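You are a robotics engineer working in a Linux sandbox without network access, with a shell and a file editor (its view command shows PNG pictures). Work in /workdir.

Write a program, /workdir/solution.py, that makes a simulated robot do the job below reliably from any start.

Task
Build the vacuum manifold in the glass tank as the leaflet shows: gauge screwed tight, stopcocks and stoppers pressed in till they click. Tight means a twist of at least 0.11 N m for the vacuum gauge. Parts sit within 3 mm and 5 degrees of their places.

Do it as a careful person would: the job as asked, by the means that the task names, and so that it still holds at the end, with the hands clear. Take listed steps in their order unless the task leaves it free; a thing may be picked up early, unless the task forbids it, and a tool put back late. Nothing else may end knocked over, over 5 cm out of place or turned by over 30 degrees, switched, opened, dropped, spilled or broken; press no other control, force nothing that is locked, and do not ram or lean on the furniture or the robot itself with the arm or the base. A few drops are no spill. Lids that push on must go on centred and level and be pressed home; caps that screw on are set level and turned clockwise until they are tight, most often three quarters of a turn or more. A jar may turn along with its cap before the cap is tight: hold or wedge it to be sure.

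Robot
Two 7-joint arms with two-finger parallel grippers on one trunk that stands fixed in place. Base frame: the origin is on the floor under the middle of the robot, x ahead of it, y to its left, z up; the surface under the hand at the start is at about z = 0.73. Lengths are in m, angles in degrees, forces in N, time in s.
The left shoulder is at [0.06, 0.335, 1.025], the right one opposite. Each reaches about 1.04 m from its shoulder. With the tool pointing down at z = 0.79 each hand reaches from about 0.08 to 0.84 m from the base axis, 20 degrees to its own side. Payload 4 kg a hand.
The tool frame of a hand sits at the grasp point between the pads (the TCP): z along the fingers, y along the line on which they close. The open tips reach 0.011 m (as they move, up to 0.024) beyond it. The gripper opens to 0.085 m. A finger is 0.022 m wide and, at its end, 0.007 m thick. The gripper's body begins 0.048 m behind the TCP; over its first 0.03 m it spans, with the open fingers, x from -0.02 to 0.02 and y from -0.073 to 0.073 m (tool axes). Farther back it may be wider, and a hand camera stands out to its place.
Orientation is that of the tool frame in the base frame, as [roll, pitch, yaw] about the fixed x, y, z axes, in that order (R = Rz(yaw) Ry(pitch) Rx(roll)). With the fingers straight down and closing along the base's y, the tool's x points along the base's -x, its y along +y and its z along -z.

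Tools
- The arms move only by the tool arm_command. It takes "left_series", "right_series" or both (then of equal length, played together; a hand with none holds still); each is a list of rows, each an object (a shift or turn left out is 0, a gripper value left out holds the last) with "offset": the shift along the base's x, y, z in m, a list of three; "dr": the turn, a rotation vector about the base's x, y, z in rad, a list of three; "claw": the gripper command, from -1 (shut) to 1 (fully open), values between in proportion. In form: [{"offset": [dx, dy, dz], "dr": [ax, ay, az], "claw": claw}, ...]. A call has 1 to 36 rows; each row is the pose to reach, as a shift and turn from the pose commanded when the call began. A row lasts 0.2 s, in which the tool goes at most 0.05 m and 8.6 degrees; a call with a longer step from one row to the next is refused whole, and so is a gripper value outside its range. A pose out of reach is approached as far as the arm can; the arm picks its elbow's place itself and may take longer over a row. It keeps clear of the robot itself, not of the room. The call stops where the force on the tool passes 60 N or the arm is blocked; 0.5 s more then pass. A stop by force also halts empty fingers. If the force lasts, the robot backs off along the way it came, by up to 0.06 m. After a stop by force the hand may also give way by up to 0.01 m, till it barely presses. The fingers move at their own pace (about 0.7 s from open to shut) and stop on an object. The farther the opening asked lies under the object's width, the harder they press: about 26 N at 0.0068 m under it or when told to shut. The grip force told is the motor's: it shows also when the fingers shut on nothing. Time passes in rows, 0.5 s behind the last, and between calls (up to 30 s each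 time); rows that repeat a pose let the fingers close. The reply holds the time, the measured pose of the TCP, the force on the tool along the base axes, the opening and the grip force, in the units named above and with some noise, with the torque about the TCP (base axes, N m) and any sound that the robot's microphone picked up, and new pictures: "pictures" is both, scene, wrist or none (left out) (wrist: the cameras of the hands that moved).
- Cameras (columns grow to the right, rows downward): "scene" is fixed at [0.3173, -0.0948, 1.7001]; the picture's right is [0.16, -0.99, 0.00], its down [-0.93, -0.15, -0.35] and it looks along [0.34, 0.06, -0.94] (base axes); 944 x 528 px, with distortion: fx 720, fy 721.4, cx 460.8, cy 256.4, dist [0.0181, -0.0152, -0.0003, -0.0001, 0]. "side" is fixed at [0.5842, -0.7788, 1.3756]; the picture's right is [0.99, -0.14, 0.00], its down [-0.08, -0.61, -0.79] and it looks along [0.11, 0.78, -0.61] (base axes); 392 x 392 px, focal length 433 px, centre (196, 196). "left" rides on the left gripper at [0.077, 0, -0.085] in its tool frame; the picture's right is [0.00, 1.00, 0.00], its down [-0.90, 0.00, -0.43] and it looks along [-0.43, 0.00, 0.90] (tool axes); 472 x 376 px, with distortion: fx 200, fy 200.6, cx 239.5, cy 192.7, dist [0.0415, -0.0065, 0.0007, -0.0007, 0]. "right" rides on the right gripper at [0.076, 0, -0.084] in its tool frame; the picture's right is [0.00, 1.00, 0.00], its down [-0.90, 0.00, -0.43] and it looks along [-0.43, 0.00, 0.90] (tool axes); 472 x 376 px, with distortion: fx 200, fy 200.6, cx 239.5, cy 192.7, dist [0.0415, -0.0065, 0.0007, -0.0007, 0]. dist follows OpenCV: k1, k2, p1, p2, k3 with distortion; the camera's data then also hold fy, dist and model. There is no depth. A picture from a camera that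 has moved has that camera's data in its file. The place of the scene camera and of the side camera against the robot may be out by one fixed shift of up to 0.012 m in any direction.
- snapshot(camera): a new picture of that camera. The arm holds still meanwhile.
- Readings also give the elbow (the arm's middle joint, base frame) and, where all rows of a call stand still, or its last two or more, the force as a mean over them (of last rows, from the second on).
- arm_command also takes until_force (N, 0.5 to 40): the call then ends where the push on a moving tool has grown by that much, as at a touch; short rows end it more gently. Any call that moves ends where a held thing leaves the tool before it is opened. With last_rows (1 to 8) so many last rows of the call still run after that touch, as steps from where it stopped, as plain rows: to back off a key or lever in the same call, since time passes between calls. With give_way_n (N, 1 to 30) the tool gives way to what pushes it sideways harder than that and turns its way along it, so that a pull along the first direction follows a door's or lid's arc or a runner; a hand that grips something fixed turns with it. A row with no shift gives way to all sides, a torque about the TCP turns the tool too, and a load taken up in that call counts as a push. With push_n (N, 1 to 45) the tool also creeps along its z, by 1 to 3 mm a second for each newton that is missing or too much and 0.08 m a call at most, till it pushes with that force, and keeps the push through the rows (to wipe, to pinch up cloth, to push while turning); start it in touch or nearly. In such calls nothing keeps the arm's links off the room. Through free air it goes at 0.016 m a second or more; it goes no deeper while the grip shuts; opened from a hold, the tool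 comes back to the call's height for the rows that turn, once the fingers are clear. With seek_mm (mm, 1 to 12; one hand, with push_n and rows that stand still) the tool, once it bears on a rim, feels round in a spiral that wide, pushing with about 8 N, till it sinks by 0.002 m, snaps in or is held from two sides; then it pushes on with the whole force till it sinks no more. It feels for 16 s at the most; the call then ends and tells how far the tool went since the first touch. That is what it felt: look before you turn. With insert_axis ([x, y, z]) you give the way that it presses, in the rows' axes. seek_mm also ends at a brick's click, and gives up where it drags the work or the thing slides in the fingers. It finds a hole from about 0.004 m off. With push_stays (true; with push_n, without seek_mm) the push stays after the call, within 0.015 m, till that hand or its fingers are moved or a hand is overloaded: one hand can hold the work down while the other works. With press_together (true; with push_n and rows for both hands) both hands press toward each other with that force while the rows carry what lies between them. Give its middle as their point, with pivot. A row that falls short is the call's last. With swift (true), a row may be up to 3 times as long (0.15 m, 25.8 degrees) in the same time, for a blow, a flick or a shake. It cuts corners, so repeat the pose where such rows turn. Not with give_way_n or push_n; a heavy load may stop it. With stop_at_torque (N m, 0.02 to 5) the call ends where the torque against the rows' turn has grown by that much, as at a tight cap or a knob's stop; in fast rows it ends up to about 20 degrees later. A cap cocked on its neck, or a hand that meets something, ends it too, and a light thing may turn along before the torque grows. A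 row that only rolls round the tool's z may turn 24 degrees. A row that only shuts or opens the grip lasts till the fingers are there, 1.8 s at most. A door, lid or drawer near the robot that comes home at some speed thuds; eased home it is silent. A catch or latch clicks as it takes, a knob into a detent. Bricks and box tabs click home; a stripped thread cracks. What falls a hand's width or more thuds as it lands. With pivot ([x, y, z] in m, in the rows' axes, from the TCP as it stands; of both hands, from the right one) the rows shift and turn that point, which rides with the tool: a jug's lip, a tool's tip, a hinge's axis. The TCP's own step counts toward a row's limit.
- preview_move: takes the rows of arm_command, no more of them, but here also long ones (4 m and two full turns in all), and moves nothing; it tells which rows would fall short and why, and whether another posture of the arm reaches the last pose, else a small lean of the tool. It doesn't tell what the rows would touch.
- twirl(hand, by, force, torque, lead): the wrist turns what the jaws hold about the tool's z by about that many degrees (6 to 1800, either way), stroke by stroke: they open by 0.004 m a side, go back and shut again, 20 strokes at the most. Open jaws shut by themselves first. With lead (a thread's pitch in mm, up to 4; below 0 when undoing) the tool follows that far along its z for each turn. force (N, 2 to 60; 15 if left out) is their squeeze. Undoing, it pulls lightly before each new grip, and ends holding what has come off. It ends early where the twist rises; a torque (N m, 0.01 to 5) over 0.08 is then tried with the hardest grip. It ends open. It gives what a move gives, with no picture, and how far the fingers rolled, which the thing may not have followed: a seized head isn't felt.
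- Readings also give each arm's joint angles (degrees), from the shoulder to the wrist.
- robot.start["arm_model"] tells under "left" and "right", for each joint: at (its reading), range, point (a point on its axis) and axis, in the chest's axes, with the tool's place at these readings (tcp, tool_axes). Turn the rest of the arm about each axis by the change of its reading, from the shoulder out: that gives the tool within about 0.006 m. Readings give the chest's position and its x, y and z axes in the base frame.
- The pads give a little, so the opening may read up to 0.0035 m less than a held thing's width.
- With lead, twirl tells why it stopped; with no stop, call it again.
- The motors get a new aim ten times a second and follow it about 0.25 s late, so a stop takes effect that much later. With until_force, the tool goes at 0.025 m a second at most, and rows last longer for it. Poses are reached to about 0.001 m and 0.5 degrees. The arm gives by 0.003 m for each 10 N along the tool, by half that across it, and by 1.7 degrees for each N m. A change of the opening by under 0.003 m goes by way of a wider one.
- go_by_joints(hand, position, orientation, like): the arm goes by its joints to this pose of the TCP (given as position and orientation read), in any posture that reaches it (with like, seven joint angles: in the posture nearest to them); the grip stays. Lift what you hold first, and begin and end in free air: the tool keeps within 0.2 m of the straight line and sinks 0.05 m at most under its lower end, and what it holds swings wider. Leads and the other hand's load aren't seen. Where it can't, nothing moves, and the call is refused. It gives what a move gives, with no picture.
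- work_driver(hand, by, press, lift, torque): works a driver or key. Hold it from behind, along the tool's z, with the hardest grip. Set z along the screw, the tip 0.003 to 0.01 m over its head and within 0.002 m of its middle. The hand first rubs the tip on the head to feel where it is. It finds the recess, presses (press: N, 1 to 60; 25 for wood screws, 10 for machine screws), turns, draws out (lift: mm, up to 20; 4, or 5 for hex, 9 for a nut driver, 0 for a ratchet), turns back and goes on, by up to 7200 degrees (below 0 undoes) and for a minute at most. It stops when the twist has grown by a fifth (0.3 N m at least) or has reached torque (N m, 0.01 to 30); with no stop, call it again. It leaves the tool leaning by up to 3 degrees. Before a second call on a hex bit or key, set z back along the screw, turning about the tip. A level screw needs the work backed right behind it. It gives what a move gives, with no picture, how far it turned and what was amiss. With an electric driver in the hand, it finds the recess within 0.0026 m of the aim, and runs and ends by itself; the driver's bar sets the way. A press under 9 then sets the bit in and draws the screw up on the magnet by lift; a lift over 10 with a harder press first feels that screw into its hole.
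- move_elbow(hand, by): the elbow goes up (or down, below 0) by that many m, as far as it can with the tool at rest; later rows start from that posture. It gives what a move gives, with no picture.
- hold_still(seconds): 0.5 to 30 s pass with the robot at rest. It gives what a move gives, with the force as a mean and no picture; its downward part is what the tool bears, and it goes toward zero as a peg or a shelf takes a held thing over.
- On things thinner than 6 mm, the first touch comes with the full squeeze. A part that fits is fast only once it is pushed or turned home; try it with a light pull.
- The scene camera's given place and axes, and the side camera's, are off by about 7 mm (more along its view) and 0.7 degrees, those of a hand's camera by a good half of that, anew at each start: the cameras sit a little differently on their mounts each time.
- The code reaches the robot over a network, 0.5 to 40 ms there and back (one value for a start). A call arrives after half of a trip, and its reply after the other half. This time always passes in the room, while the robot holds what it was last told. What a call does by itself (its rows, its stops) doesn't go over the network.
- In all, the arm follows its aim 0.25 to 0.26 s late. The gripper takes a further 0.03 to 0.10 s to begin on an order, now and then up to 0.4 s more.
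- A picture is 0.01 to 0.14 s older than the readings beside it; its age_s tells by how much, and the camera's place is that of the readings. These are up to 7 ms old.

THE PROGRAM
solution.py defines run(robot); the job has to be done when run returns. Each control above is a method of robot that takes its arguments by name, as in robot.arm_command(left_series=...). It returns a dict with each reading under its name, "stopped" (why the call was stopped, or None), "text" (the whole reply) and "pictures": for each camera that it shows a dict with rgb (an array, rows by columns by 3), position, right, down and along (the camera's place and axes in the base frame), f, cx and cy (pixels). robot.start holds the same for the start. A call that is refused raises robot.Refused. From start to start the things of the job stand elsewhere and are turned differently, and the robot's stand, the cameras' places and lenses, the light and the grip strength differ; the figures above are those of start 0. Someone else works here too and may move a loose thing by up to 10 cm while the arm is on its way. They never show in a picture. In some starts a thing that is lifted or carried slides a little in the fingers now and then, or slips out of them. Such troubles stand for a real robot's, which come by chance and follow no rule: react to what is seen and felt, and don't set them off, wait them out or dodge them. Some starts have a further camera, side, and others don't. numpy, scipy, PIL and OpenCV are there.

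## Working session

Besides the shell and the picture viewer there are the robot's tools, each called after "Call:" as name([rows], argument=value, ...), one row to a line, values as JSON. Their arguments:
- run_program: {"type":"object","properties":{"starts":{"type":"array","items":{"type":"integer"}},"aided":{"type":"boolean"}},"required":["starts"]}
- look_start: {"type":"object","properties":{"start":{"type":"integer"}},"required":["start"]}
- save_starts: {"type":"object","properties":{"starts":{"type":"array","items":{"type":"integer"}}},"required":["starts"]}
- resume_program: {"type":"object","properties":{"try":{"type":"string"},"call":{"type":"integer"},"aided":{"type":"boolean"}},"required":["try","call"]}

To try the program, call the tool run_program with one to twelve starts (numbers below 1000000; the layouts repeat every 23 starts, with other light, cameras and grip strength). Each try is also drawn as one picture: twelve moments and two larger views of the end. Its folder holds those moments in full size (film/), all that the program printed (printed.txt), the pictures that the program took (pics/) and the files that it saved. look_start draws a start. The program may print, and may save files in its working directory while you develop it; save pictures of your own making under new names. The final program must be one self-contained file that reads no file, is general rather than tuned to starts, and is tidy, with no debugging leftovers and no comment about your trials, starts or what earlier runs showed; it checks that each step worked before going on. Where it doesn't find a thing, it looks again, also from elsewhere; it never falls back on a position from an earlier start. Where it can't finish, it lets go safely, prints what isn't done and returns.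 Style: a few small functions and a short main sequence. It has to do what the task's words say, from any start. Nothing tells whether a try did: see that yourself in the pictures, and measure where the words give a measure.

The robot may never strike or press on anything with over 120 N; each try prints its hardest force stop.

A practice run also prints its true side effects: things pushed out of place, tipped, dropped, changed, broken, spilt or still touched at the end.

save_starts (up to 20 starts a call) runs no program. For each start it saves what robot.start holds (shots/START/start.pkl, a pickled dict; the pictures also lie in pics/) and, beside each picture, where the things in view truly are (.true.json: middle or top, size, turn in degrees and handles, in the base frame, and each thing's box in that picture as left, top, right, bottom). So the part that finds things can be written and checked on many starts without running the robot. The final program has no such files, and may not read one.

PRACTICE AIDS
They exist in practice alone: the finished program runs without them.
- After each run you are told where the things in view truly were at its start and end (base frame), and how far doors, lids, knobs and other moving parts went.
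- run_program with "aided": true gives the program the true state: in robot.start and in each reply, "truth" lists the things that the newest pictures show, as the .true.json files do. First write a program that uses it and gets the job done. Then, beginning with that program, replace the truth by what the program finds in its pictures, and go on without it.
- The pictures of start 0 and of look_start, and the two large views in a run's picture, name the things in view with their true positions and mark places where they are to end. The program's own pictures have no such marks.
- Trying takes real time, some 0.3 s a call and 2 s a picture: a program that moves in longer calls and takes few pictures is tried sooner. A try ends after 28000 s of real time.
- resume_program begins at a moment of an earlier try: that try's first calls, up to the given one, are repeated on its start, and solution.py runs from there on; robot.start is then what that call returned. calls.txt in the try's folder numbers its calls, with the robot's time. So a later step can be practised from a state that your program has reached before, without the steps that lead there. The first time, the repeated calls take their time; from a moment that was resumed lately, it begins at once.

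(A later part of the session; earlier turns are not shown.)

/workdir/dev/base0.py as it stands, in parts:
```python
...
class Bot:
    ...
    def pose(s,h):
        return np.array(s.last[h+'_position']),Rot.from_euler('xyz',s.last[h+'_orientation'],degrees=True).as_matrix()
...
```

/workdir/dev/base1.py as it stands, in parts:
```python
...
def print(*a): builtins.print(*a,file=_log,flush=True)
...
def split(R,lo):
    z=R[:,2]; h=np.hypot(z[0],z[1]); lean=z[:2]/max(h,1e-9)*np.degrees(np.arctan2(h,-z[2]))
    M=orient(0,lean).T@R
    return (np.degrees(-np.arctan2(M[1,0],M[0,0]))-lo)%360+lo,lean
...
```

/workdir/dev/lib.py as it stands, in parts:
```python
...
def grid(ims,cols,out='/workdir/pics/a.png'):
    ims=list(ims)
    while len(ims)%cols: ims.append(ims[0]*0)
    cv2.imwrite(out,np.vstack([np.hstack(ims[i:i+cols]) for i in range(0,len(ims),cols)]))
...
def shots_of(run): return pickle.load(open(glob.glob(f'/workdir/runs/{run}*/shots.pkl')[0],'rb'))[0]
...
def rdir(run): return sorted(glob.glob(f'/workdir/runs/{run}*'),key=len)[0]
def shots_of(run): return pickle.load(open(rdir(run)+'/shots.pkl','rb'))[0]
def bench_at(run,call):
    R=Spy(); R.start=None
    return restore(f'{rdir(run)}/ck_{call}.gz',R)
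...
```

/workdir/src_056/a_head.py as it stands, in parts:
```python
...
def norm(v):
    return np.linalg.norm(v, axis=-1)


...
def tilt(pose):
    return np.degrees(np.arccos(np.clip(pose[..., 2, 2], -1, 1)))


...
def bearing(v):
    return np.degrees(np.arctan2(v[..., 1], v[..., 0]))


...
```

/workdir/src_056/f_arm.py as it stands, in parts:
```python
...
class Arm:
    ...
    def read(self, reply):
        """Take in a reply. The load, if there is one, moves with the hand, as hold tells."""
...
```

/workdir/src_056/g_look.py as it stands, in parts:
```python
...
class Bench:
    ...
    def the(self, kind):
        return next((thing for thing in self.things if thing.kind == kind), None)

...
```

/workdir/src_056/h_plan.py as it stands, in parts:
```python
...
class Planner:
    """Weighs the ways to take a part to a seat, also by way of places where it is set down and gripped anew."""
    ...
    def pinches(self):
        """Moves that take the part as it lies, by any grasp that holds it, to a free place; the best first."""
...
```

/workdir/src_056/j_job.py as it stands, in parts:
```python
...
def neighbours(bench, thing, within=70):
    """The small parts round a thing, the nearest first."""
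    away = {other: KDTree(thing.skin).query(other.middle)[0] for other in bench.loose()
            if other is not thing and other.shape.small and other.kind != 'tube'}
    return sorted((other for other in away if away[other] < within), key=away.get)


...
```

```bash
cd /workdir; ls runs/057_start188 | head -30; grep -n "" runs/057_start188/printed.txt | sed -n '55,150p' | cut -c1-220; cat dev/lib.py | head -80; cat dev/m3.py
```

```text
calls.txt
ck_101.gz
ck_1058.gz
ck_120.gz
ck_140.gz
ck_159.gz
ck_183.gz
ck_201.gz
ck_332.gz
ck_435.gz
ck_541.gz
ck_637.gz
ck_743.gz
ck_848.gz
ck_956.gz
film
film.png
log.txt
pics
printed.txt
shots.seq
solution.py
import pickle,glob,json,time,sys,os
import numpy as np,cv2
for f in sorted(glob.glob('/workdir/src/[a-y]_*.py')): exec(compile(open(f).read(),f,'exec'))
np.set_printoptions(precision=2,suppress=True,linewidth=200)
NAME={'manifold tank':'tank','collecting rack':'rack','tank gasket':'gasket','manifold cover':'cover','collecting tube':'tube','vacuum gauge':'gauge','stopcock':'stopcock','cartridge stopper':'stopper'}
def truth(n):
    out={}
    for f in sorted(glob.glob(f'/workdir/shots/{n%23}/pics/*.true.json')):
        for t in json.load(open(f))['things']: out[(t['name'],tuple(t['centre']))]=t
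    return list(out.values())
def tthing(t):
    k=NAME.get(t['name'],t['name'].split()[0]); R=turn(Z*t['yaw'])
    return Thing(k,frame(np.array(t['centre'])*1000-R@(SHAPES[k].middle-Y*2.7*(k=='stopcock')),R))
def load(run,tags=('survey',)):
    shots,log=pickle.load(open(f'/workdir/runs/{run}/shots.pkl','rb'))
    mk=lambda p,m:View(p['cam'],p,frame(np.array(p['state'][p['cam']+'_position'])*1000,Rotation.from_euler('xyz',p['state'][p['cam']+'_orientation'],degrees=True).as_matrix()),p['state'][p['cam']+'_grip_width']*1000,m)
    V=[mk(p,np.zeros(6)) for p in shots if p['tag']=='survey']
    mounts,cloud=calibrate(V)
    V=[mk(p,mounts[p['cam']]) for p in shots if p['tag']=='survey']
    return V,mounts,cloud,[(p,mk(p,mounts[p['cam']])) for p in shots if p['tag']!='survey' and p['cam'] in HANDS]
def draw(view,things,box=None,s=3,others=None,gamma=1):
    im=view.rgb[...,::-1]
    x0,y0,x1,y1=box or (0,0,472,376)
    M=np.float32([[s,0,(0.5-x0)*s-0.5],[0,s,(0.5-y0)*s-0.5]])
    im=cv2.warpAffine(im,M,(int((x1-x0)*s),int((y1-y0)*s)),flags=cv2.INTER_CUBIC); im=(255*(im/255.)**gamma).astype(np.uint8)
    for t in things:
        P=apply(t.pose,t.shape.outline(local(t.pose,view.eye))[0]); P=P[~hidden(view.eye,P,others or things)]
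        for u in view.pixels(P)@M[:,:2].T+M[:,2]:
            if abs(u).max()<5000: cv2.circle(im,(int(round(u[0])),int(round(u[1]))),1 if s>2.5 else 0,(0,0,255),-1)
    return im
def crop(view,thing,size=300,pad=1.15,things=None,gamma=1,show=True):
    c=view.pixels(thing.middle); r=max(8,pad*thing.shape.radius*200/local(view.pose,thing.middle)[2])
    return cv2.resize(draw(view,[thing] if show else [],(c[0]-r,c[1]-r,c[0]+r,c[1]+r),size/2/r,things,gamma),(size,size))
def best_views(V,t,n):
    ok=[v for v in V if v.sees(v.pixels(apply(t.pose,t.shape.skin[::7]))).mean()>0.9]
    return sorted(ok,key=lambda v:norm(v.eye-t.middle))[:n]
def grid(ims,cols,out='/workdir/pics/a.png'):
    ims=list(ims)
    while len(ims)%cols: ims.append(ims[0]*0)
    cv2.imwrite(out,np.vstack([np.hstack(ims[i:i+cols]) for i in range(0,len(ims),cols)]))
CAM=frame((77, 0, -85), np.array([[0, 1, 0], [-0.9026, 0, -0.4306], [-0.4306, 0, 0.9026]]).T)
def pics_of(run):
    shots,extra=pickle.load(open(f'/workdir/runs/{run}/shots.pkl','rb')); out=[]
    for p in shots:
        h=p['cam']; p['rgb']=cv2.imdecode(p['rgb'],1); st=p['state']
        if h+'_position' in st: out.append((h,p,frame(np.array(st[h+'_position'])*1000,Rotation.from_euler('xyz',st[h+'_orientation'],degrees=True).as_matrix()),st[h+'_grip_width']*1000))
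        else: out.append((h,p,frame(np.array(p['position'])*1000,np.column_stack([p[k] for k in('right','down','along')]))@inv(CAM),85))
    return out,extra
def load2(run,n=None):
    P,extra=pics_of(run)
    V=[View(*p,CAM,np.zeros(6)) for p in P[:12]]; cloud=calibrate(V); mounts={v.hand:v.mount for v in V}
    V=[View(*p,CAM,mounts[p[0]]) for p in P[:n]]
    tone={h:usual_table_tone([v for v in V[:12] if v.hand==h]) for h in HANDS}
    for v in V: classify(v,tone[v.hand])
    return V,find_leaflet(V[:12],cloud)

_d=open('/workdir/dev/debug.py').read()
exec(_d[_d.index('class _P'):]); _calls=[0]
def log(*a): pass
def tdiff(t): return ''
def shots_of(run): return pickle.load(open(glob.glob(f'/workdir/runs/{run}*/shots.pkl')[0],'rb'))[0]
def view_of(p,b):
    p=dict(p); p['rgb']=cv2.imdecode(p['rgb'],1); h=p['cam']; s=p['state']; arm=b.arms[h=='right']
    tool=frame(np.array(s[h+'_position'])*1000,Rotation.from_euler('xyz',s[h+'_orientation'],degrees=True).as_matrix())
    v=View(h,p,tool,s[h+'_grip_width']*1000,getattr(arm,'socket',CAM),arm.camera.mount,arm.camera.tone); return v
def rdir(run): return sorted(glob.glob(f'/workdir/runs/{run}*'),key=len)[0]
def shots_of(run): return pickle.load(open(rdir(run)+'/shots.pkl','rb'))[0]
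def bench_at(run,call):
    R=Spy(); R.start=None
    return restore(f'{rdir(run)}/ck_{call}.gz',R)
def first_bench(run): return bench_at(run,sorted(int(f.split('ck_')[1][:-3]) for f in glob.glob(rdir(run)+'/ck_*'))[0])[0]
def true_of(p,thing):
    same=[t for t in p['state'].get('truth',[]) if NAME.get(t['name'],t['name'].split()[0])==thing.kind]
    mid=apply(thing.pose,thing.shape.middle-Y*2.7*(thing.kind=='stopcock'))
    t=min(same,key=lambda t:norm(np.array(t['centre'])*1000-mid),default=None)
    return (np.array(t['centre'])*1000-mid,t) if t and norm(np.array(t['centre'])*1000-mid)<30 else (None,None)
def recal(run,n=21):
    """bench of an old run with the mounts worked out anew"""
    S=shots_of(run); b=first_bench(run); old=[a.camera.mount for a in b.arms]
    for a in b.arms: a.camera.mount=np.zeros(6); a.socket=CAM
class Done(BaseException): pass
_fill = fill
def fill(bench, seat, seats):
    if seat.kind == STOP: raise Done
    if not seat.thing: checkpoint(bench, seats)
    _fill(bench, seat, seats)
def run(robot):
    global STOP
    spy = Spy(robot); first = robot.start['time_s'] < 600
    STOP = 'cover' if first else 'green'
    try:
        b, seats = restore('/workdir/runs/054_start174/ck_218.gz' if first else '/workdir/runs/054_start168/ck_560.gz', spy)
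        if first: b.look_for([b.the('gasket')])
        persist(b, assemble, seats, tries=2)
    except Done: pass
    except Exception: log(traceback.format_exc()); print('EXC', traceback.format_exc()[-200:])
    log('END'); print('real', round(time.time() - _t0)); save()
```

```bash
cd /workdir; grep -n -B14 -A45 "did not shut on the gasket" runs/057_start188/log.txt | cut -c1-200; sed -n '205,240p' runs/057_start188/calls.txt | cut -c1-200; sed -n 80,140p dev/lib.py; cat dev/debug.py; cat dev/build.sh
```

```text
286-[209 361]    l arm 1 p [556.7  67.7 750.5] w 59.8 F [0.0, -0.2, 0.1] Mz 0.0
287-[210 362]    l arm 3 p [556.1  68.7 770.7] w 59.8 F [-0.2, 0.2, 0.4] Mz -0.07
288-[211 368]    l arm 26 p [674.3  57.4 875.7] w 59.8 F [-0.6, 0.0, 0.7] Mz 0.01 q [  32   60   28   41  -24   82 -102] el 1.23
289-[212 368]   snap 50 left
290-[212 368]    hold gasket 0.2 slid 0.54 21.4  change [-0.7  0.1  1. ] [ 0.   2.  -0.2] was T[ 0.2  0.1 -8.6] tilt 8 dyaw 0.2 is T[ 0.1  1.  -7.6] tilt 8 dyaw 0.0
291-[212 368]    seen * tank 0.46 was 0.82 [-0.1  0.3  0. ] 0.0 T[0.1 0.  0. ] tilt 0 dyaw -0.1
292-[213 372]    l arm 7 until_force=7 p [703.7 110.2 856.2] w 59.8 F [-1.8, 1.9, 3.2] Mz -0.2
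293-[214 374]    l arm 3 until_force=7 p [698.5 107.7 852.4] w 62.1 F [1.2, 1.1, 2.4] Mz -1.64
294-[215 375]    l arm 13 until_force=2.5 p [699.2 107.8 851. ] w 62.1 F [1.5, -1.4, -0.7] Mz -0.32 q [  27   62   28   40  -25   80 -106] el 1.21 stopped in row 4 (left hand): the force on the tool c
295-[216 376]    l arm 1 p [699.2 107.8 851.1] w 70.4 F [-0.6, -0.1, -0.6] Mz -0.02
296-[217 377]    l arm 2 p [699.4 107.9 852.3] w 70.4 F [0.2, 0.7, -0.9] Mz 0.03
297-[218 378]    l arm 1 p [698.7 108.  851.7] w 0.0 F [0.6, -0.2, -0.1] Mz 0.02
298-[219 380]    l arm 1 p [698.9 108.4 852.7] w 83.0 F [-0.1, 0.0, 0.0] Mz -0.03
299-[220 381]    l arm 4 p [698.1 107.7 882. ] w 83.0 F [-0.1, -0.2, -0.3] Mz 0.02
300:[220 381] TROUBLE the fingers did not shut on the gasket as they should
301:[220 381] TROUBLE the fingers did not shut on the gasket as they should
302-[222 383]    l arm 7 p [710.1 159.4 866.3] w 83.0 F [-0.1, -0.2, 0.7] Mz 0.05
303-[223 383]   snap 51 left
304-[225 388]    l arm 21 p [653.3  53.8 872.8] w 83.0 F [-0.2, -0.2, -0.1] Mz 0.02 q [41 53 15 58 10 65 -5] el 1.27
305-[226 388]   snap 52 left
306-[228 390]    l arm 7 p [678.3 138.9 865.1] w 83.0 F [-0.1, 0.6, -0.4] Mz 0.0
307-[229 390]   snap 53 left
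308-[231 393]    l arm 9 p [652.7  25.4 867.1] w 83.0 F [-0.3, -0.2, -0.3] Mz 0.0 q [51 61 12 56 36 70 29] el 1.23
309-[232 393]   snap 54 left
310-[234 398]    l arm 20 p [694.4 134.3 880.2] w 83.0 F [0.5, -0.2, 0.1] Mz 0.02 q [  8  54   3  54 -26  70 -36] el 1.27
311-[235 398]   snap 55 left
312-[237 404]    l arm 7 p [593.1  -4.5 898.4] w 83.0 F [1.6, -0.1, 0.2] Mz -0.01
313-[238 404]   snap 56 left
314-[240 407]    l arm 6 p [653.3 123.7 898.2] w 83.0 F [0.1, 0.1, 0.7] Mz 0.01
315-[241 407]   snap 57 left
316-[243 409]    l arm 8 p [609.3 374.7 897.7] w 83.0 F [-0.2, 0.0, -0.6] Mz 0.02
317-[244 409]   snap 58 left
318-[246 413]    l arm 15 p [663.8 403.4 906.5] w 83.0 F [-0.1, 0.7, 0.7] Mz 0.0 q [-28  47 -21  67  -6  64 -45] el 1.31
319-[247 413]   snap 59 left
320-[249 416]    l arm 10 p [ 390.5  571.4 1005.3] w 83.0 F [0.4, -0.3, 0.3] Mz -0.01 q [-48  16 -15  95   5  68 -24] el 1.43
321-[250 420]    r arm 19 p [ 706.2 -166.6  898.2] w 85.3 F [-0.4, -0.2, 0.2] Mz 0.02 q [  2  45  -8  70 -11  49  10] el 1.32
322-[251 420]   snap 60 right
323-[253 425]    r arm 16 p [ 704.9 -244.5  916.3] w 85.3 F [0.0, 0.4, -0.5] Mz 0.03 q [  16   54   25   46  -21   82 -101] el 1.27
324-[254 425]   snap 61 right
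325-[256 429]    r arm 19 p [ 601.5 -161.9  912.1] w 85.3 F [0.5, -0.4, -0.4] Mz -0.03 q [  8  34 -11  86   5  48  25] el 1.37
326-[257 433]    r arm 18 p [510.1 -87.2 908. ] w 85.3 F [-0.2, 0.9, -0.4] Mz -0.04 q [ -2  30 -42 108  41  32 114] el 1.39
327-[258 433]   snap 62 right
328-[260 437]    r arm 14 p [ 390.  -569.3 1005.6] w 85.3 F [0.1, 0.9, -0.6] Mz 0.01 q [-58  18 -30  94  10  69 110] el 1.43
329-[261 441]    l arm 16 p [862.3 292.6 899.3] w 83.0 F [0.4, 0.7, 0.4] Mz -0.04 q [ -1  63 -14  32  15  63 -54] el 1.21
330-[262 441]   snap 63 left
331-[264 447]    l arm 28 p [505.6 261.7 908.7] w 83.0 F [0.7, 0.5, -0.8] Mz -0.02 q [-18  30 -53 113  59  52  94] el 1.39
332-[265 447]   snap 64 left
333-[267 452]    l arm 16 p [747.7 339.3 901.4] w 83.0 F [-0.4, 0.1, 0.5] Mz 0.01 q [-18  48 -34  72  35  46  28] el 1.31
334-[268 452]   snap 65 left
335-[270 455]    l arm 12 p [ 390.5  570.8 1004.7] w 83.0 F [-0.4, 0.0, -0.3] Mz 0.02 q [-61  19 -34  94  11  69  32] el 1.42
336-[271 460]    r arm 21 p [ 866.3 -226.   898.2] w 85.3 F [0.3, -0.3, -0.1] Mz -0.02 q [  6  65  -2  26   2  65 -51] el 1.2
337-[272 460]   snap 66 right
338-[274 463]    r arm 11 p [ 482.9 -183.8  902.3] w 85.3 F [-0.2, -0.3, -0.5] Mz 0.01 q [-19  33 -35 101  -4  49   5] el 1.38
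339-[275 463]   snap 67 right
340-[277 470]    r arm 7 p [ 698.2 -209.5  846.9] w 85.3 F [0.3, -0.3, 0.2] Mz 0.02
341-[278 470]   snap 68 right
342-[280 473]    r arm 10 p [545.8  93.9 848.5] w 85.3 F [0.5, 0.2, -0.2] Mz 0.04 q [ 36  56 -11  53   9  70 -56] el 1.26
343-[281 473]   snap 69 right
344-[283 475]    r arm 5 p [650.1  66.8 859.9] w 85.3 F [0.0, -0.8, 0.4] Mz 0.03
345-[284 475]   snap 70 right
346-[286 478]    r arm 6 p [ 611.8 -126.2  847.7] w 85.3 F [0.2, -0.1, 0.1] Mz 0.04
205 356.6 s arm_command
206 356.6 s snapshot
207 357.9 s arm_command
208 359.1 s arm_command
209 360.7 s arm_command
210 362.0 s arm_command
211 367.8 s arm_command
212 367.8 s snapshot
213 372.4 s arm_command
214 373.6 s arm_command
215 374.9 s arm_command
216 375.8 s arm_command
217 376.7 s arm_command
218 378.1 s arm_command
219 379.6 s arm_command
220 381.0 s arm_command
221 381.1 s preview_move
222 383.1 s arm_command
223 383.1 s snapshot
224 383.4 s preview_move
225 388.1 s arm_command
226 388.1 s snapshot
227 388.3 s preview_move
228 390.2 s arm_command
229 390.3 s snapshot
230 390.5 s preview_move
231 392.8 s arm_command
232 392.9 s snapshot
233 393.0 s preview_move
234 397.6 s arm_command
235 397.6 s snapshot
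236 401.8 s preview_move
237 403.8 s arm_command
238 403.8 s snapshot
239 404.1 s preview_move
240 406.6 s arm_command
    for a in b.arms: a.camera.mount=np.zeros(6); a.socket=CAM
    V=[view_of(p,b) for p in S[:n]]; calibrate(V[:12]); first={v.hand:v.mount for v in V[:12]}
    for v in V: v.remount(first[v.hand])
    for _ in range(2): refine(V,[t for t in b.loose() if t.score>0.5])
    for a in b.arms: a.camera=[v for v in V if v.hand==a.hand][0]
    return b,S,V,first
class Spy: pass

def shots_of(run):
    if not os.path.exists(rdir(run)+'/shots.seq'): return pickle.load(open(rdir(run)+'/shots.pkl','rb'))[0]
    out=[]; f=open(rdir(run)+'/shots.seq','rb')
    while True:
        try: out.append(pickle.load(f))
        except EOFError: return out

# ---- development only
import pickle, time, builtins, traceback, io
np.set_printoptions(precision=1, suppress=True, linewidth=200)
_log = open('log.txt', 'w'); _shots = []; _calls = [0]; _t0 = time.time(); _now = [0]; _truth = []; _arms = []
def log(*a): builtins.print(f'[{_calls[0]} {_now[0]:.0f}]', *a, file=_log, flush=True)
_NAME = {'manifold tank': 'tank', 'collecting rack': 'rack', 'tank gasket': 'gasket', 'manifold cover': 'cover', 'collecting tube': 'tube', 'vacuum gauge': 'gauge', 'stopcock': 'stopcock', 'cartridge stopper': 'stopper'}
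def tdiff(thing):
    """truth minus estimate"""
    same = [t for t in _truth if _NAME.get(t['name'], t['name'].split()[0]) == thing.kind]
    mid = apply(thing.pose, thing.shape.middle - Y * 2.7 * (thing.kind == 'stopcock'))
    if not same: return ''
    t = min(same, key=lambda t: norm(np.array(t['centre']) * 1000 - mid)); d = np.array(t['centre']) * 1000 - mid
    per = {'stopcock': 360, 'tank': 360}.get(thing.kind, 0 if thing.shape.small else 180)
    if norm(d) > 30: return 'T?'
    return f"T{d} tilt {t['tilt']}" + (f" dyaw {(t['yaw'] - bearing(thing.pose[:3, 0]) + per / 2) % per - per / 2:.1f}" if per else '')
class Spy:
    def __init__(s, robot): s.r = robot; s.start = robot.start; s.Refused = robot.Refused; s.last = dict(robot.start)
    def __getattr__(s, name):
        if name.startswith('__'): raise AttributeError(name)
        def call(**kw):
            try: r = getattr(s.r, name)(**kw)
            except s.Refused as e: log('REFUSED', name, e); raise
            s.last.update(r); _calls[0] += 1; _now[0] = r.get('time_s', _now[0])
            ex = [l for l in r['text'].split('\n') if l and not any(l.startswith(k) for k in ('left_', 'right_', 'time_s', 'chest', 'left joints', 'right joints'))]
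            if name == 'snapshot':
                h = kw['camera']; p = dict(r['pictures'][h]); p['rgb'] = cv2.imencode('.png', p['rgb'])[1]; _truth[:] = r.get('truth') or []
                _keep(dict(p, held=[(a.load.kind, a.hold) for a in _arms if a.hand == h and a.load][-1:], cam=h, call=_calls[0], state={k: v for k, v in s.last.items() if k not in ('pictures', 'text', 'arm_model')})); log('  snap', len(_shots) - 1, h)
            elif name == 'preview_move':
                if 'every row is in reach' not in r['text']: log('  preview', ' '.join(ex)[:300])
            else:
                h = kw.get('hand') or ('left' if 'left_series' in kw else 'right' if 'right_series' in kw else s.__dict__.get('h', 'left')); rows = kw.get(h + '_series', []); s.h = h
                log('  ', h[0], name[:3], len(rows), *[f'{k}={v}' for k, v in kw.items() if 'series' not in k and k not in ('insert_axis', 'position', 'orientation', 'like', 'hand')], 'p', np.array(r[h + '_position']) * 1000, 'w', round(r[h + '_grip_width'] * 1000, 1),
                    'F', r[h + '_ft_force'], 'Mz', r[h + '_wrist_torque'][2], *(['q', np.int_(r[h + '_joint angles']), 'el', round(r[h + '_elbow'][2], 2)] if len(rows) > 8 else []), *[e[:60] if e.startswith('stopped in') and 'changed by' in e else e[:250] for e in ex])
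            return r
        return call
_pic = Arm.view
def _picture(a): _arms[:] = [a]; return _pic(a)
Arm.view = _picture
_sf = open('shots.seq', 'wb')
def _keep(p): _shots.append(0); pickle.dump(p, _sf); _sf.flush()
class _P(pickle.Pickler):
    def persistent_id(s, o):
        if isinstance(o, type) and globals().get(o.__name__) is o and o.__module__ == Thing.__module__: return ('class', o.__name__)
        if isinstance(o, Spy): return ('robot', 0)
        if o is LEAFLET: return ('class', 'LEAFLET')
        if isinstance(o, Shape): return ('shape', next(k for k in SHAPES if SHAPES[k] is o))
def dump(obj, name):
    import gzip
    with gzip.open(name, 'wb', 1) as f: _P(f).dump(obj)
def undump(name, robot):
    import gzip
    class U(pickle.Unpickler):
        def persistent_load(s, p): return globals()[p[1]] if p[0] == 'class' else robot if p[0] == 'robot' else SHAPES[p[1]]
    return U(gzip.open(name)).load()
def checkpoint(bench, seats):
    b = copy.copy(bench); b.wall = b.beside = b.room = None; b.arms = [copy.copy(a) for a in bench.arms]
    for a in b.arms:
        a.camera = copy.copy(a.camera); a.camera.rgb = a.camera.smooth = None
    dump((b, seats, _calls[0]), f'ck_{_calls[0]}.gz'); log('CHECKPOINT', _calls[0])
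def restore(name, robot):
    b, seats, _calls[0] = undump(name, robot); L = b.things[0]; L.__dict__.setdefault('table', frame(L.pose[:3, 3], turn(Z * bearing(L.pose[:3, 0])))); b.wall, b.beside = surroundings(b.things[0]); b.room = Relief(b.things[:1], b.beside); b.__dict__.setdefault('stirred', False); [a.camera.__dict__.setdefault('tone', a.__dict__.get('tone')) for a in b.arms]; return b, seats
#!/bin/bash
cd /workdir; cat src/[a-y]_*.py dev/debug.py dev/$1.py > solution.py; python3 -m py_compile solution.py && wc -l solution.py
```

```bash
cd /workdir; cat src/h_plan.py | sed -n 58,258p; grep -n "TROUBLE\|MOVE\|found stopper" runs/057_start189/log.txt | cut -c1-170 | head -90
```

```text
def clashes(shape, tools, width, low):
    """For each pose of the hand, whether it touches the part other than with its pads."""
    body = local(tools, shape.skin[shape.skin[:, 2] > low - 12][::3])
    lever = local(tools, shape.skin[shape.colours == 'red'])
    return np.any([distance_to(solid, skin).min(-1, initial=NEVER) < room
                   for skin, spare, room in ((body, 3, 0.7), (lever, 0, 2))
                   for solid in hand_shape(round(width + spare)).solids[:7]], 0)


class Planner:
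    """Weighs the ways to take a part to a seat, also by way of places where it is set down and gripped anew."""

    def __init__(self, bench, thing, later=()):
        self.bench, self.thing, self.kind, self.width = bench, thing, thing.kind, GRIPS[thing.kind].width
        self.others = bench.others(thing)
        self.now = Relief(self.others, bench.wall)
        self.then = Relief([*self.others, *later], bench.wall) if later else self.now
        self.tools, self.own = grasps(self.kind)
        self.pickups = self.own + self.table(thing.pose, self.now, sunk(thing, self.others))

    def crowding(self, tools, relief, width):
        """For each of SPARE, what speaks against these poses of the hand, opened by so much more than the width."""
        costs = []
        for some in batches(np.float32(tools)):
            skins = [apply(some, np.float32(hand_shape(min(round(width + spare), 85)).skin)) for spare in (0, *SPARE)]
            shut, *opened = map(relief.crowding, skins)
            costs.append(np.maximum(shut, opened).T + NARROW + 3 * (self.bench.room.depth(skins[0], 0) > 0)[:, None])
        return np.concatenate(costs)

    def opening(self, tool, relief, width):
        return min(width + SPARE[np.argmin(self.crowding(tool[None], relief, width))], 85)

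    def effort(self, tools, lift=0):
        """By arm, how hard it is to reach these poses and to rise from them."""
        lean, efforts = 180 - tilt(tools), []
        for arm in self.bench.arms:
            strain = np.maximum(arm.strain(tools), arm.strain(shifted(tools, Z * (lift + 25))))
            efforts.append(lean / 12 + strain + 5 * arm.blind + NEVER * ((strain >= 1) | (lean > 58)))
        return np.array(efforts)

    def table(self, pose, relief, lift=0):
        """By arm, turn and style: what speaks against that grasp on the part in this pose."""
        tools = pose @ self.tools
        effort, costs = self.effort(tools, lift), np.full(tools.shape[:2], float(NEVER))
        open_ = self.own.min(0) + effort.min(0) < NEVER
        costs[open_] = self.crowding(tools[open_], relief, self.width).min(1) if open_.any() else NEVER
        return np.float32(costs + effort)

    def arrivals(self, seat, relief, alike):
        """The tables for a seat, with the part turned about its axis by each multiple of an angle."""
        table = self.table(shifted(seat.goal, Z * seat.drop), relief, seat.depth - seat.drop)
        return [(np.roll(table, -angle * table.shape[1] // 360, 1), seat, angle) for angle in range(0, 360, alike)]

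    def free_spots(self, count):
        """The places on the table, near the robot, that are farthest from everything and from its edges."""
        cells = lattice(spread(-290, 290, 8), spread(-335, -40, 8), [0])
        spots = apply(self.others[0].table, cells)
        inside = np.minimum(TABLE_HALF - np.abs(cells[:, 0]), cells[:, 1] - TABLE_FRONT)
        handy = 0.4 * np.minimum(inside, 80) - norm(spots - [520, 0, TABLE]) / 20
        points = np.vstack([thing.skin[::3] for thing in self.bench.things] + self.bench.blocked)
        room = KDTree(points[:, :2]).query(spots[:, :2])[0]
        for _ in range(count):
            best = np.argmax(np.minimum(room, 80) + handy - NEVER * (room < self.thing.shape.radius + 6))
            if room[best] > self.thing.shape.radius + 6:
                yield spots[best]
            room = np.minimum(room, norm(spots - spots[best]) / 2)

    def upright_rests(self):
        for stand in self.others:
            for pose in homes(stand, self.kind, 1.5):
                seat = Seat(self.kind, stand, pose, stand.shape.height - pose[2, 3], final=False)
                if not any(t.shape.small and norm((t.middle - seat.goal[:3, 3])[:2]) < 32 for t in self.others):
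                    yield seat, 1
        for spot in self.free_spots(3):
            yield Seat(self.kind, None, frame(spot), final=False), 0 if self.kind == 'stopper' else 6

    def lying_rests(self):
        """A part that comes from upside down may have to be let go a little over the table."""
        heights = (0, 10) if tilt(self.thing.pose) > 135 else (0,)
        for spot, angle, height in itertools.product(self.free_spots(2), range(0, 360, 45), heights):
            pose = set_down(self.kind, turn(Z * angle) @ turn(X * 90) @ turn(Z * 180))
            pose = shifted(pose, spot - apply(pose, self.thing.shape.middle) * [1, 1, 0] + Z * height)
            yield Seat(self.kind, None, pose, final=False), height

    def moves(self, seat, detours, direct=True):
        """The first moves of the ways to the seat with up to so many rests, the best first."""
        if self.pickups.min() >= NEVER:
            return
        options = self.arrivals(seat, self.then, GRIPS[self.kind].alike)
        final = len(options)
        for rests in (self.upright_rests, self.lying_rests)[:detours]:
            onward = self.own + np.min([table for table, *_ in options], 0)
            for rest, extra in rests():
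                for table, _, angle in self.arrivals(rest, self.then, 15):
                    if tilt(rest.goal) < 1 or GRIPS[self.kind].alike == 15 or not 110 < angle < 250:
                        options.append((table + float(np.min(table + onward) + 3 + extra), rest, angle))
        options = options[0 if direct else final:]
        onward = np.array([table for table, *_ in options] or [self.own[None] + NEVER])
        totals = self.pickups + onward.min(0)
        while totals.min() < NEVER:
            best = arm, *grasp = np.unravel_index(np.argmin(totals), totals.shape)
            _, seat, angle = options[np.argmin(onward[(slice(None), *best)])]
            tool, spin = self.tools[tuple(grasp)], frame(axes=turn(Z * angle))
            opening = self.opening(self.thing.pose @ tool, self.now, self.width)
            release = self.opening(shifted(seat.goal, Z * seat.drop) @ spin @ tool, self.then, self.width)
            yield Move(totals[best], self.bench.arms[arm], tool, self.width, opening, seat, spin, release)
            unlike = norm(self.tools[..., :3, 2] - tool[:3, 2]) + norm(self.tools[..., :3, 1] - tool[:3, 1])
            totals[arm][unlike < 0.3] = NEVER

    def pinches(self):
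        """Moves that take the part as it lies, by any grasp that holds it, to a free place; the best first."""
        if self.pickups.min() < 5:
            return
        thing, leans = self.thing, np.r_[[(0, 0)], lattice((12, 19, 26, 36, 47, 56), range(0, 360, 20))]
        spin, lean = lattice(range(0, 360, 15), range(len(leans))).T
        axes = attitude(spin, heading(leans[lean, 1]) * leans[lean, :1])
        tools = frame(thing.middle, axes[np.abs(axes[:, 2, 1]) < 0.35])
        offsets = frame(lattice((-12, -6, 0, 6, 12), [0], spread(-26, -11, 1.5)))
        tools = (tools[self.effort(tools).min(0) < NEVER][:, None] @ offsets).reshape(-1, 4, 4)
        tools, widths, costs = map(np.concatenate, zip(*[pinched(thing, some) for some in batches(tools)]))
        costs, openings = costs + self.effort(tools, sunk(thing, self.others)), widths + 0
        itself = Relief([thing], 0)
        for width in np.unique(widths):
            spares = np.minimum(width + SPARE, 85)
            for some in batches(np.flatnonzero(widths == width)):
                crowding = self.crowding(tools[some], self.now, width) + NEVER * np.transpose(
                    [itself.depth(apply(tools[some], hand_shape(opening).skin), 0) > 0 for opening in spares])
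                costs[:, some], openings[some] = costs[:, some] + crowding.min(1), spares[crowding.argmin(1)]
        lying = shifted(thing.pose, -thing.middle * [1, 1, 0] - Z * thing.skin[:, 2].min())
        rests = np.array([frame(spot, turn(Z * angle)) @ lying for spot in self.free_spots(2)
                          for angle in range(0, 360, 30)])
        for arm, i in sorted(np.argwhere(costs < NEVER), key=lambda at: costs[tuple(at)]) if len(rests) else ():
            grasp = inv(thing.pose) @ tools[i]
            there = self.effort(rests @ grasp)[arm] + self.crowding(rests @ grasp, self.now, widths[i])[:, 0]
            if there.min() < NEVER:
                rest, release = Seat(self.kind, None, rests[np.argmin(there)], final=False), min(widths[i] + 22, 85)
                yield Move(costs[arm, i], self.bench.arms[arm], grasp, widths[i], openings[i], rest, frame(), release)

    def free_strips(self):
        """Poses in which a long part would lie clear of everything on the table, near the robot."""
        table, rim = self.others[0].table, self.thing.shape.skin[::12] * [1.1, 1, 0] + Z
        spots = apply(table, lattice(spread(-280, 280, 15), spread(-320, -80, 15), [0])) * [1, 1, 0] + Z * TABLE
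        poses = frame(spots[:, None], turn(np.outer(range(0, 360, 15), Z))).reshape(-1, 4, 4)
        across, back, _ = np.moveaxis(local(table, apply(poses, rim)), -1, 0)
        poses = poses[(np.abs(across).max(1) < TABLE_HALF - 15) & (back.min(1) > TABLE_FRONT + 15)]
        return poses[self.now.depth(apply(poses, rim), 8) < 0]

    def overturnings(self):
        """For a flat part that lies upside down: moves that grip it near one end, each with the way of the hand
        that then stands it on its other end and lays it down right side up; the best first."""
        options, rests, hand = [], self.free_strips(), hand_shape(self.width + 10).skin[::3]
        for lean, roll, end in lattice((16, 25, 35), (0, 180), (0, 180)) if len(rests) else ():
            grasp, way = overturning(self.thing.shape, self.width, lean, roll)
            grasp, ways = frame(axes=turn(Z * end)) @ grasp, rests[:, None] @ way[::3]
            tool = shifted(self.thing.pose @ grasp, Z * 2)
            efforts = self.effort(tool) + self.crowding(tool[None], self.now, self.width).min() - lean / 12
            opening = self.opening(tool, self.now, self.width)
            for arm, effort in zip(self.bench.arms, efforts):
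                strain = np.maximum(arm.strain(ways).max(1), arm.strain(shifted(ways[:, 0], Z * 100)))
                near = np.argsort(strain + norm(rests[:, :3, 3] - tool[:3, 3]) / 2000)[:60]
                costs = effort + 3 * strain[near] + self.now.crowding(apply(ways[near], hand)).max(1)
                for cost, i in sorted(zip(costs + NEVER * (strain[near] >= 1), near))[:2]:
                    move = Move(cost, arm, grasp, self.width, opening, Seat(self.kind, None, rests[i]), frame(), 80)
                    options += [(move, rests[i] @ way)] * bool(cost < NEVER / 2)
        return sorted(options, key=lambda option: option[0].cost)


def overturning(shape, width, lean, roll):
    """A grasp from below near one end of a flat part, and the poses of the hand that lay it down, swinging in the
    fingers, from nearly upright on its other end."""
    pivot = np.array([75, 0, shape.height - 2.5])
    axes = turn(-Y * lean) @ turn(Z * roll)
    grasp = frame(pivot, axes) @ frame(-np.array([8 * np.sign(axes[2, 0]), 0, fingertip(width) - 1]))
    grasp = shifted(grasp, Z * (shape.height - 0.3 - apply(grasp, hand_shape(width).skin)[:, 2].max()))
    way = []
    for slope in spread(75, 3, 6):
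        part = turned(frame(-X * slope / 5), -Y * slope, -X * (95 + slope / 5))
        part = shifted(part, -Z * apply(part, shape.skin)[:, 2].min())
        way.append(turned(part @ grasp, -Y * (177 - lean) * (75 - slope) / 72, apply(part, pivot)))
    return grasp, np.array(way)


def pinched(thing, tools):
    """Of these poses of the hand, centred on the part, those whose pads would reach past its widest place on
    both sides; with the width there, and what speaks against each."""
    skin, tip = local(np.float32(tools), np.float32(thing.skin[::2])), fingertip(GRIPS[thing.kind].width)
    depth, contacts, margins = tip - 2 - skin[..., 2], [], []
    for side in (-1, 1):
        out = np.where((np.abs(skin[..., 0]) < 11) & (depth > -8), side * skin[..., 1], -NEVER)
        touching = out > out.max(1, keepdims=True) - 0.4
        margins.append(np.max(np.where(touching, depth, -NEVER), 1))
        touching &= depth >= np.minimum(margins[-1], -2)[:, None]
        contacts.append(np.sum(skin * touching[..., None], 1) / touching.sum(1, keepdims=True))
    span, middle = contacts[1] - contacts[0], (contacts[0] + contacts[1]) / 2
    width, slant = np.int_(np.rint(np.clip(span[:, 1], 0, 85))), norm(unit(span)[:, ::2])
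    margin = np.min([*margins, 9 - np.abs(middle[:, 0])], 0)
    good = (margin > -0.5) & (slant < 0.6) & (width > GRIPS[thing.kind].width - 2) & (width < 78)
    tools = tools @ frame(middle * Y + np.outer(tip - fingertip(width), Z))
    return tools[good], width[good], (12 * slant + 10 * ramp(margin, 4, -0.5) + 8 * np.abs(tools[:, 2, 1]))[good]
58:[57 79]    found stopper [623.2  62.9 739.3] 0 0.89 None T?
60:[57 79]    found stopper [797.   46.9 739.3] 0 0.82 None T[-0.   0.1 -0.3] tilt 0
65:[57 79]    found stopper [ 516.2 -174.   739.3] 0 0.74 None T?
70:[57 79]    found stopper [ 724.  -112.6  739.3] 0 0.65 None T?
95:[86 170] MOVE stopper [797.   46.8 739.3] 0 left 17.2 lean 25 open 39.8 39.8 to (None, array([635.8, 197. , 730. ]), 0)
102:[90 178] TROUBLE the stopper was not where it had been
111:[102 190]    found stopper [791.3 -23.1 739.3] 0 0.85 [ -6.4 -70.4   0. ] T[-0.3  0.1 -0.3] tilt 0
112:[102 190] TROUBLE there is no way to move the stopper aside
120:[112 211]    found stopper [791.2 -23.3 739.3] 0 0.76 [-0.2 -0.2  0. ] T[-0.2  0.3 -0.3] tilt 0
121:[112 211] TROUBLE there is no way to move the stopper aside
130:[124 225]    found stopper [791.4 -23.2 739.3] 0 0.75 [0.2 0.1 0. ] T[-0.4  0.2 -0.3] tilt 0
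131:[124 225] TROUBLE there is no way to move the stopper aside
132:[125 225] MOVE yellow [796.6 360.8 737.1] 90 leftPINCH70 7.5 lean 91 open 75 85 to (None, array([633.6, 162.2, 740.1]), 90)
170:[159 281] MOVE rack [562.7 247.7 769.8] 0 left 2.5 lean 8 open 36 36 to seat
196:[177 321] MOVE tube [723.1 284.1 771. ] 0 left 6.9 lean 0 open 38 21 to seat
226:[198 354] MOVE tube [721.8 176.  771. ] 0 left 12.3 lean 35 open 38 21 to seat
258:[220 392] MOVE tube [722.6 248.1 771. ] 0 left 4.4 lean 8 open 38 38 to seat
288:[240 418] MOVE tube [722.4 212.1 771. ] 0 left 4.8 lean 8 open 38 38 to seat
321:[264 447] MOVE gasket [553.7  25.5 735.5] 0 left 6.7 lean 8 open 82 82 to seat
355:[289 488] MOVE cover [ 584.1 -182.6  739. ] 0 left 4.8 lean 8 open 82 82 to seat
385:[310 524] MOVE gauge [605.2 -16.4 750. ] 0 left 2.0 lean 8 open 59.7 59.7 to seat
492:[402 685] MOVE stopcock [ 643.8 -230.4  746.5] 0 right 5.2 lean 25 open 36.5 36.5 to seat
524:[424 717] MOVE stopcock [ 641.2 -287.4  746.5] 0 right 14.0 lean 35 open 36.5 36.5 to seat
597:[494 804] MOVE stopcock [ 690.1 -179.8  753.2] 0 right 7.6 lean 16 open 36.5 36.5 to seat
638:[524 846] MOVE stopcock [ 864.8 -243.3  746.5] 0 right 17.2 lean 25 open 36.5 36.5 to ('parts stand', array([ 690.6, -144.1,  736.7]), 0)
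671:[548 880] MOVE stopcock [ 690.7 -144.   753.2] 0 right 7.2 lean 8 open 36.5 36.5 to seat
704:[572 921] MOVE orange [644.1 292.4 764.9] 0 left 1.8 lean 8 open 41.4 41.4 to seat
736:[596 955] MOVE green [808.6 113.  764.9] 0 left 4.9 lean 16 open 41.4 41.4 to seat
773:[622 993] MOVE purple [800.1 -61.6 764.9] 0 right 4.1 lean 16 open 41.4 41.4 to seat
812:[650 1035] MOVE yellow [636.  196.2 738.4] 89 left 13.2 lean 55 open 41.4 30.4 to seat
844:[671 1070] MOVE stopper [623.2  62.8 739.3] 0 left 4.2 lean 8 open 39.8 39.8 to seat
877:[695 1104] MOVE stopper [ 516.1 -174.   739.3] 0 left 6.0 lean 8 open 39.8 39.8 to seat
909:[718 1137] MOVE stopper [ 723.9 -112.5  739.3] 0 right 9.4 lean 35 open 39.8 39.8 to seat
939:[738 1170] TROUBLE there is no way to take the stopper to its place
951:[754 1195]    found stopper [791.3 -23.2 739.3] 0 0.78 [-0. -0.  0.] T[-0.3  0.2 -0.3] tilt 0
953:[754 1195] TROUBLE there is no way to take the stopper to its place
965:[770 1222]    found stopper [791.3 -23.6 739.3] 0 0.74 [-0.  -0.4  0. ] T[-0.3  0.6 -0.3] tilt 0
967:[770 1222] TROUBLE there is no way to take the stopper to its place
980:[788 1248]    found stopper [791.3 -23.5 739.3] 0 0.78 [-0.   0.1  0. ] T[-0.3  0.5 -0.3] tilt 0
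982:[788 1248] TROUBLE there is no way to take the stopper to its place
995:[806 1278]    found stopper [791.3 -23.5 739.3] 0 0.78 [-0.  0.  0.] T[-0.3  0.5 -0.3] tilt 0
997:[806 1278] TROUBLE there is no way to take the stopper to its place
1010:[824 1304]    found stopper [791.4 -23.6 739.3] 0 0.76 [ 0.1 -0.1  0. ] T[-0.4  0.6 -0.3] tilt 0
1012:[824 1304] TROUBLE there is no way to take the stopper to its place
1025:[842 1331]    found stopper [791.2 -23.5 739.3] 0 0.77 [-0.2  0.1  0. ] T[-0.2  0.5 -0.3] tilt 0
1027:[842 1331] TROUBLE there is no way to take the stopper to its place
1038:[857 1353]    found stopper [791.3 -23.5 739.3] 0 0.75 [0.1 0.  0. ] T[-0.3  0.5 -0.3] tilt 0
1040:[857 1353] TROUBLE there is no way to take the stopper to its place
1051:[872 1373]    found stopper [791.2 -23.4 739.3] 0 0.78 [-0.1  0.1  0. ] T[-0.2  0.4 -0.3] tilt 0
1053:[872 1373] TROUBLE there is no way to take the stopper to its place
```

```bash
cd /workdir; cat > dev/t_188.py <<'E'
exec(open('/workdir/dev/lib.py').read())
S=shots_of('057_start188')
ims=[cv2.imdecode(S[i]['rgb'],1)[...,::-1] for i in range(49,58)]
grid(ims,3)
for i in (50,51,55,57):
    print(i,[(t['name'],np.array(t['centre'])*1000,t['tilt'],t['yaw']) for t in S[i]['state']['truth'] if 'tank' in t['name']])
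E
python3 dev/t_188.py; grep -n "TROUBLE\|MOVE\|found \(gasket\|tank\)" runs/057_start188/log.txt | cut -c1-170 | head -40; sed -n 270,286p runs/057_start188/log.txt | cut -c1-200
```

```text
50 [('manifold tank', array([703.,  84., 778.]), 0, -91.0), ('tank gasket', array([674.,  32., 852.]), 8, 89.0)]
51 [('manifold tank', array([701.,  84., 778.]), 0, -88.0), ('tank gasket', array([701.,  84., 825.]), 0, 93.0)]
55 [('manifold tank', array([701.,  84., 778.]), 0, -88.0), ('tank gasket', array([701.,  84., 825.]), 0, 93.0)]
57 [('manifold tank', array([701.,  84., 778.]), 0, -88.0), ('tank gasket', array([701.,  84., 825.]), 0, 93.0)]
47:[53 75]    found tank [703.1  83.8 778. ] 0 0.82 None T[-0.1  0.2  0. ] tilt 0 dyaw -0.1
50:[53 75]    found gasket [558.6  93.3 735.5] 0 0.75 None T[-0.6 -0.3 -0.5] tilt 0 dyaw -0.2
77:[62 132] MOVE stopper [794.1 176.6 739.3] 0 left 13.0 lean 8 open 28.8 28.8 to (None, array([616.6, -15.4, 730. ]), 0)
104:[83 161] MOVE stopcock [795.9  -2.5 746.5] 0 leftPINCH19 8.4 lean 19 open 41 41 to (None, array([799.6,  49.4, 730. ]), 0)
130:[102 188] MOVE rack [558.7 296.8 769.8] 0 left 2.1 lean 8 open 36 36 to seat
157:[121 224] MOVE tube [712.1 245.5 771. ] 0 left 6.5 lean 0 open 38 21 to seat
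186:[141 256] MOVE tube [728.9 352.3 771. ] 0 left 12.6 lean 35 open 38 21 to seat
214:[160 290] MOVE tube [717.8 281.2 771. ] 0 left 2.9 lean 0 open 38 38 to seat
248:[184 321] MOVE tube [723.4 316.6 771. ] 0 left 4.4 lean 8 open 38 38 to seat
277:[202 348] MOVE gasket [558.4  93.2 735.5] 0 left 3.6 lean 0 open 82 82 to seat
300:[220 381] TROUBLE the fingers did not shut on the gasket as they should
301:[220 381] TROUBLE the fingers did not shut on the gasket as they should
380:[332 540] TROUBLE no gasket was found
453:[435 688] TROUBLE no gasket was found
529:[541 847] TROUBLE no gasket was found
597:[637 974] TROUBLE no gasket was found
625:[676 1033]    found gasket [ 424.  -140.6  762.7] 17 0.41 None T?
673:[743 1131] TROUBLE no gasket was found
748:[848 1294] TROUBLE no gasket was found
825:[956 1469] TROUBLE no gasket was found
897:[1058 1610] TROUBLE no gasket was found
[197 343]    dab 0 [-0.2  0.4 -3.6] [0.1 0.1 0.1]
[198 344]    l arm 6 until_force=2.5 p [700.7  41.9 851.2] w 16.0 F [-1.0, 2.8, -0.5] Mz 0.04
[199 346]    l arm 4 until_force=2.5 p [701.1  41.7 848.8] w 16.0 F [-0.4, 1.9, 0.3] Mz -0.01
[199 346]    left 0.8 off [ 0.8 -0.6] 0
[200 347]    l arm 1 p [701.1  41.6 848.8] w 37.8 F [-0.1, 0.1, -0.5] Mz 0.01
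[201 348]    l arm 6 p [700.1  42.3 905.3] w 37.8 F [0.3, 0.4, -0.2] Mz -0.02
[201 348] CHECKPOINT 201
[202 348] MOVE gasket [558.4  93.2 735.5] 0 left 3.6 lean 0 open 82 82 to seat
[203 352]    l arm 13 p [557.8  67.4 860.7] w 82.0 F [0.4, 0.8, 0.9] Mz 0.0 q [ 20  44 -13  76  11  59  58] el 1.33
[204 352]   snap 48 left
[204 352]    seen * gasket 0.72 was 0.75 [0.1 0.  0. ] -0.1 T[-0.5 -0.2 -0.5] tilt 0 dyaw -0.2
[205 357]    l arm 6 until_force=7 p [555.8  68.1 768. ] w 82.0 F [-0.6, -0.1, -0.4] Mz -0.01
[206 357]   snap 49 left
[206 357]    seen * gasket 0.79 was 0.75 [-0.2  0.   0. ] 0.0 T[-0.3 -0.2 -0.5] tilt 0 dyaw -0.2
[207 358]    l arm 3 p [556.9  69.2 756.9] w 82.0 F [0.0, -0.5, 0.4] Mz -0.03
[208 359]    l arm 3 until_force=4 p [556.3  68.8 749.8] w 82.0 F [-0.2, -1.2, -0.3] Mz -0.03
[209 361]    l arm 1 p [556.7  67.7 750.5] w 59.8 F [0.0, -0.2, 0.1] Mz 0.0
```

View /workdir/pics/a.png

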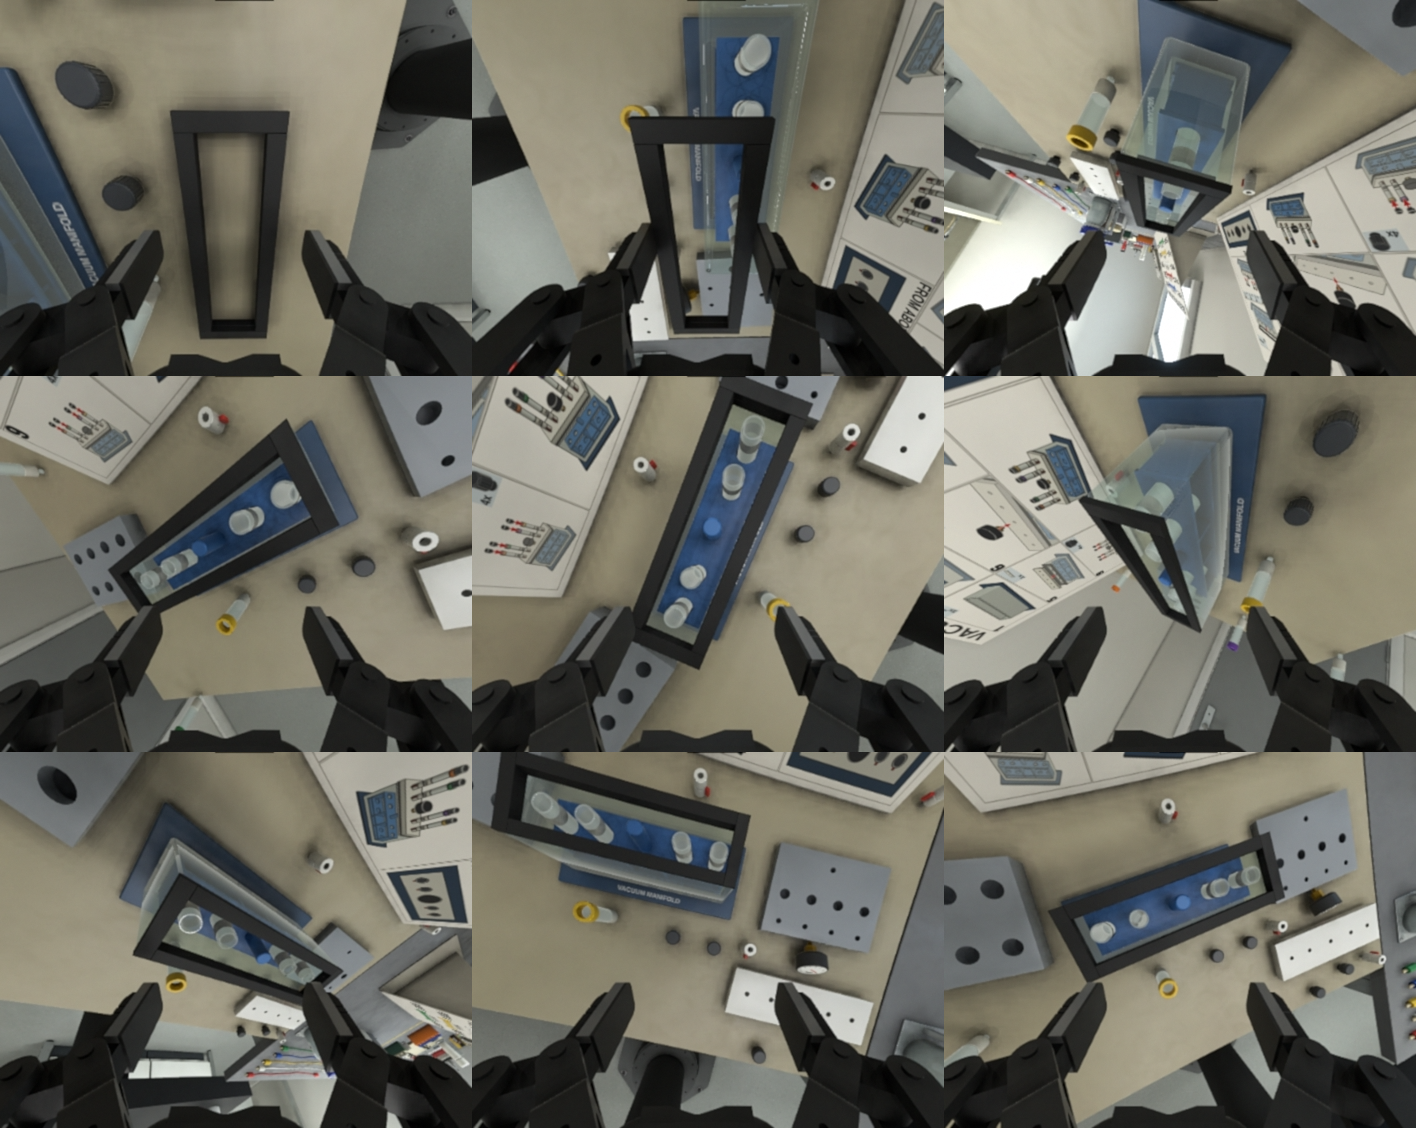

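```bash
cd /workdir; ls runs/057_start189 | grep ck_ | sort -t_ -k2 -n | head -8 | tr '\n' ' '; cat > dev/t_189.py <<'E'
exec(open('/workdir/dev/lib.py').read())
cks=sorted(int(f.split('ck_')[1][:-3]) for f in glob.glob(rdir('057_start189')+'/ck_*'))
b,seats=bench_at('057_start189',cks[0])
st=min((t for t in b.things if t.kind=='stopper'),key=lambda t:norm(t.middle-[791,-23,739]))
print('tank',b.the('tank').middle,bearing(b.the('tank').pose[:3,0]),'leaflet',b.things[0].middle)
def rep(tag):
    t0=time.time(); p=Planner(b,st); m=next(p.pinches(),None)
    print(tag,'pickups',p.pickups.min(),'pinch',m and (m.cost,m.arm.hand,180-tilt(st.pose@m.grasp)),round(time.time()-t0,1))
print([(t.kind,t.middle,Planner(b,t).pickups.min()) for t in neighbours(b,st)])
rep('as is')
for n in neighbours(b,st):
    b.things.remove(n); rep('without '+n.kind)
E
python3 dev/t_189.py
```

```text
ck_158.gz ck_176.gz ck_197.gz ck_219.gz ck_239.gz ck_263.gz ck_288.gz ck_309.gz tank [704.96  27.39 778.  ] -89.97470093312971 leaflet [930.46  26.76 881.92]
[('purple', array([800.14, -61.58, 764.9 ]), np.float64(2.1723337173461914))]
as is pickups 1002.600830078125 pinch None 2.9
without purple pickups 4.6221699714660645 pinch None 0.1
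```

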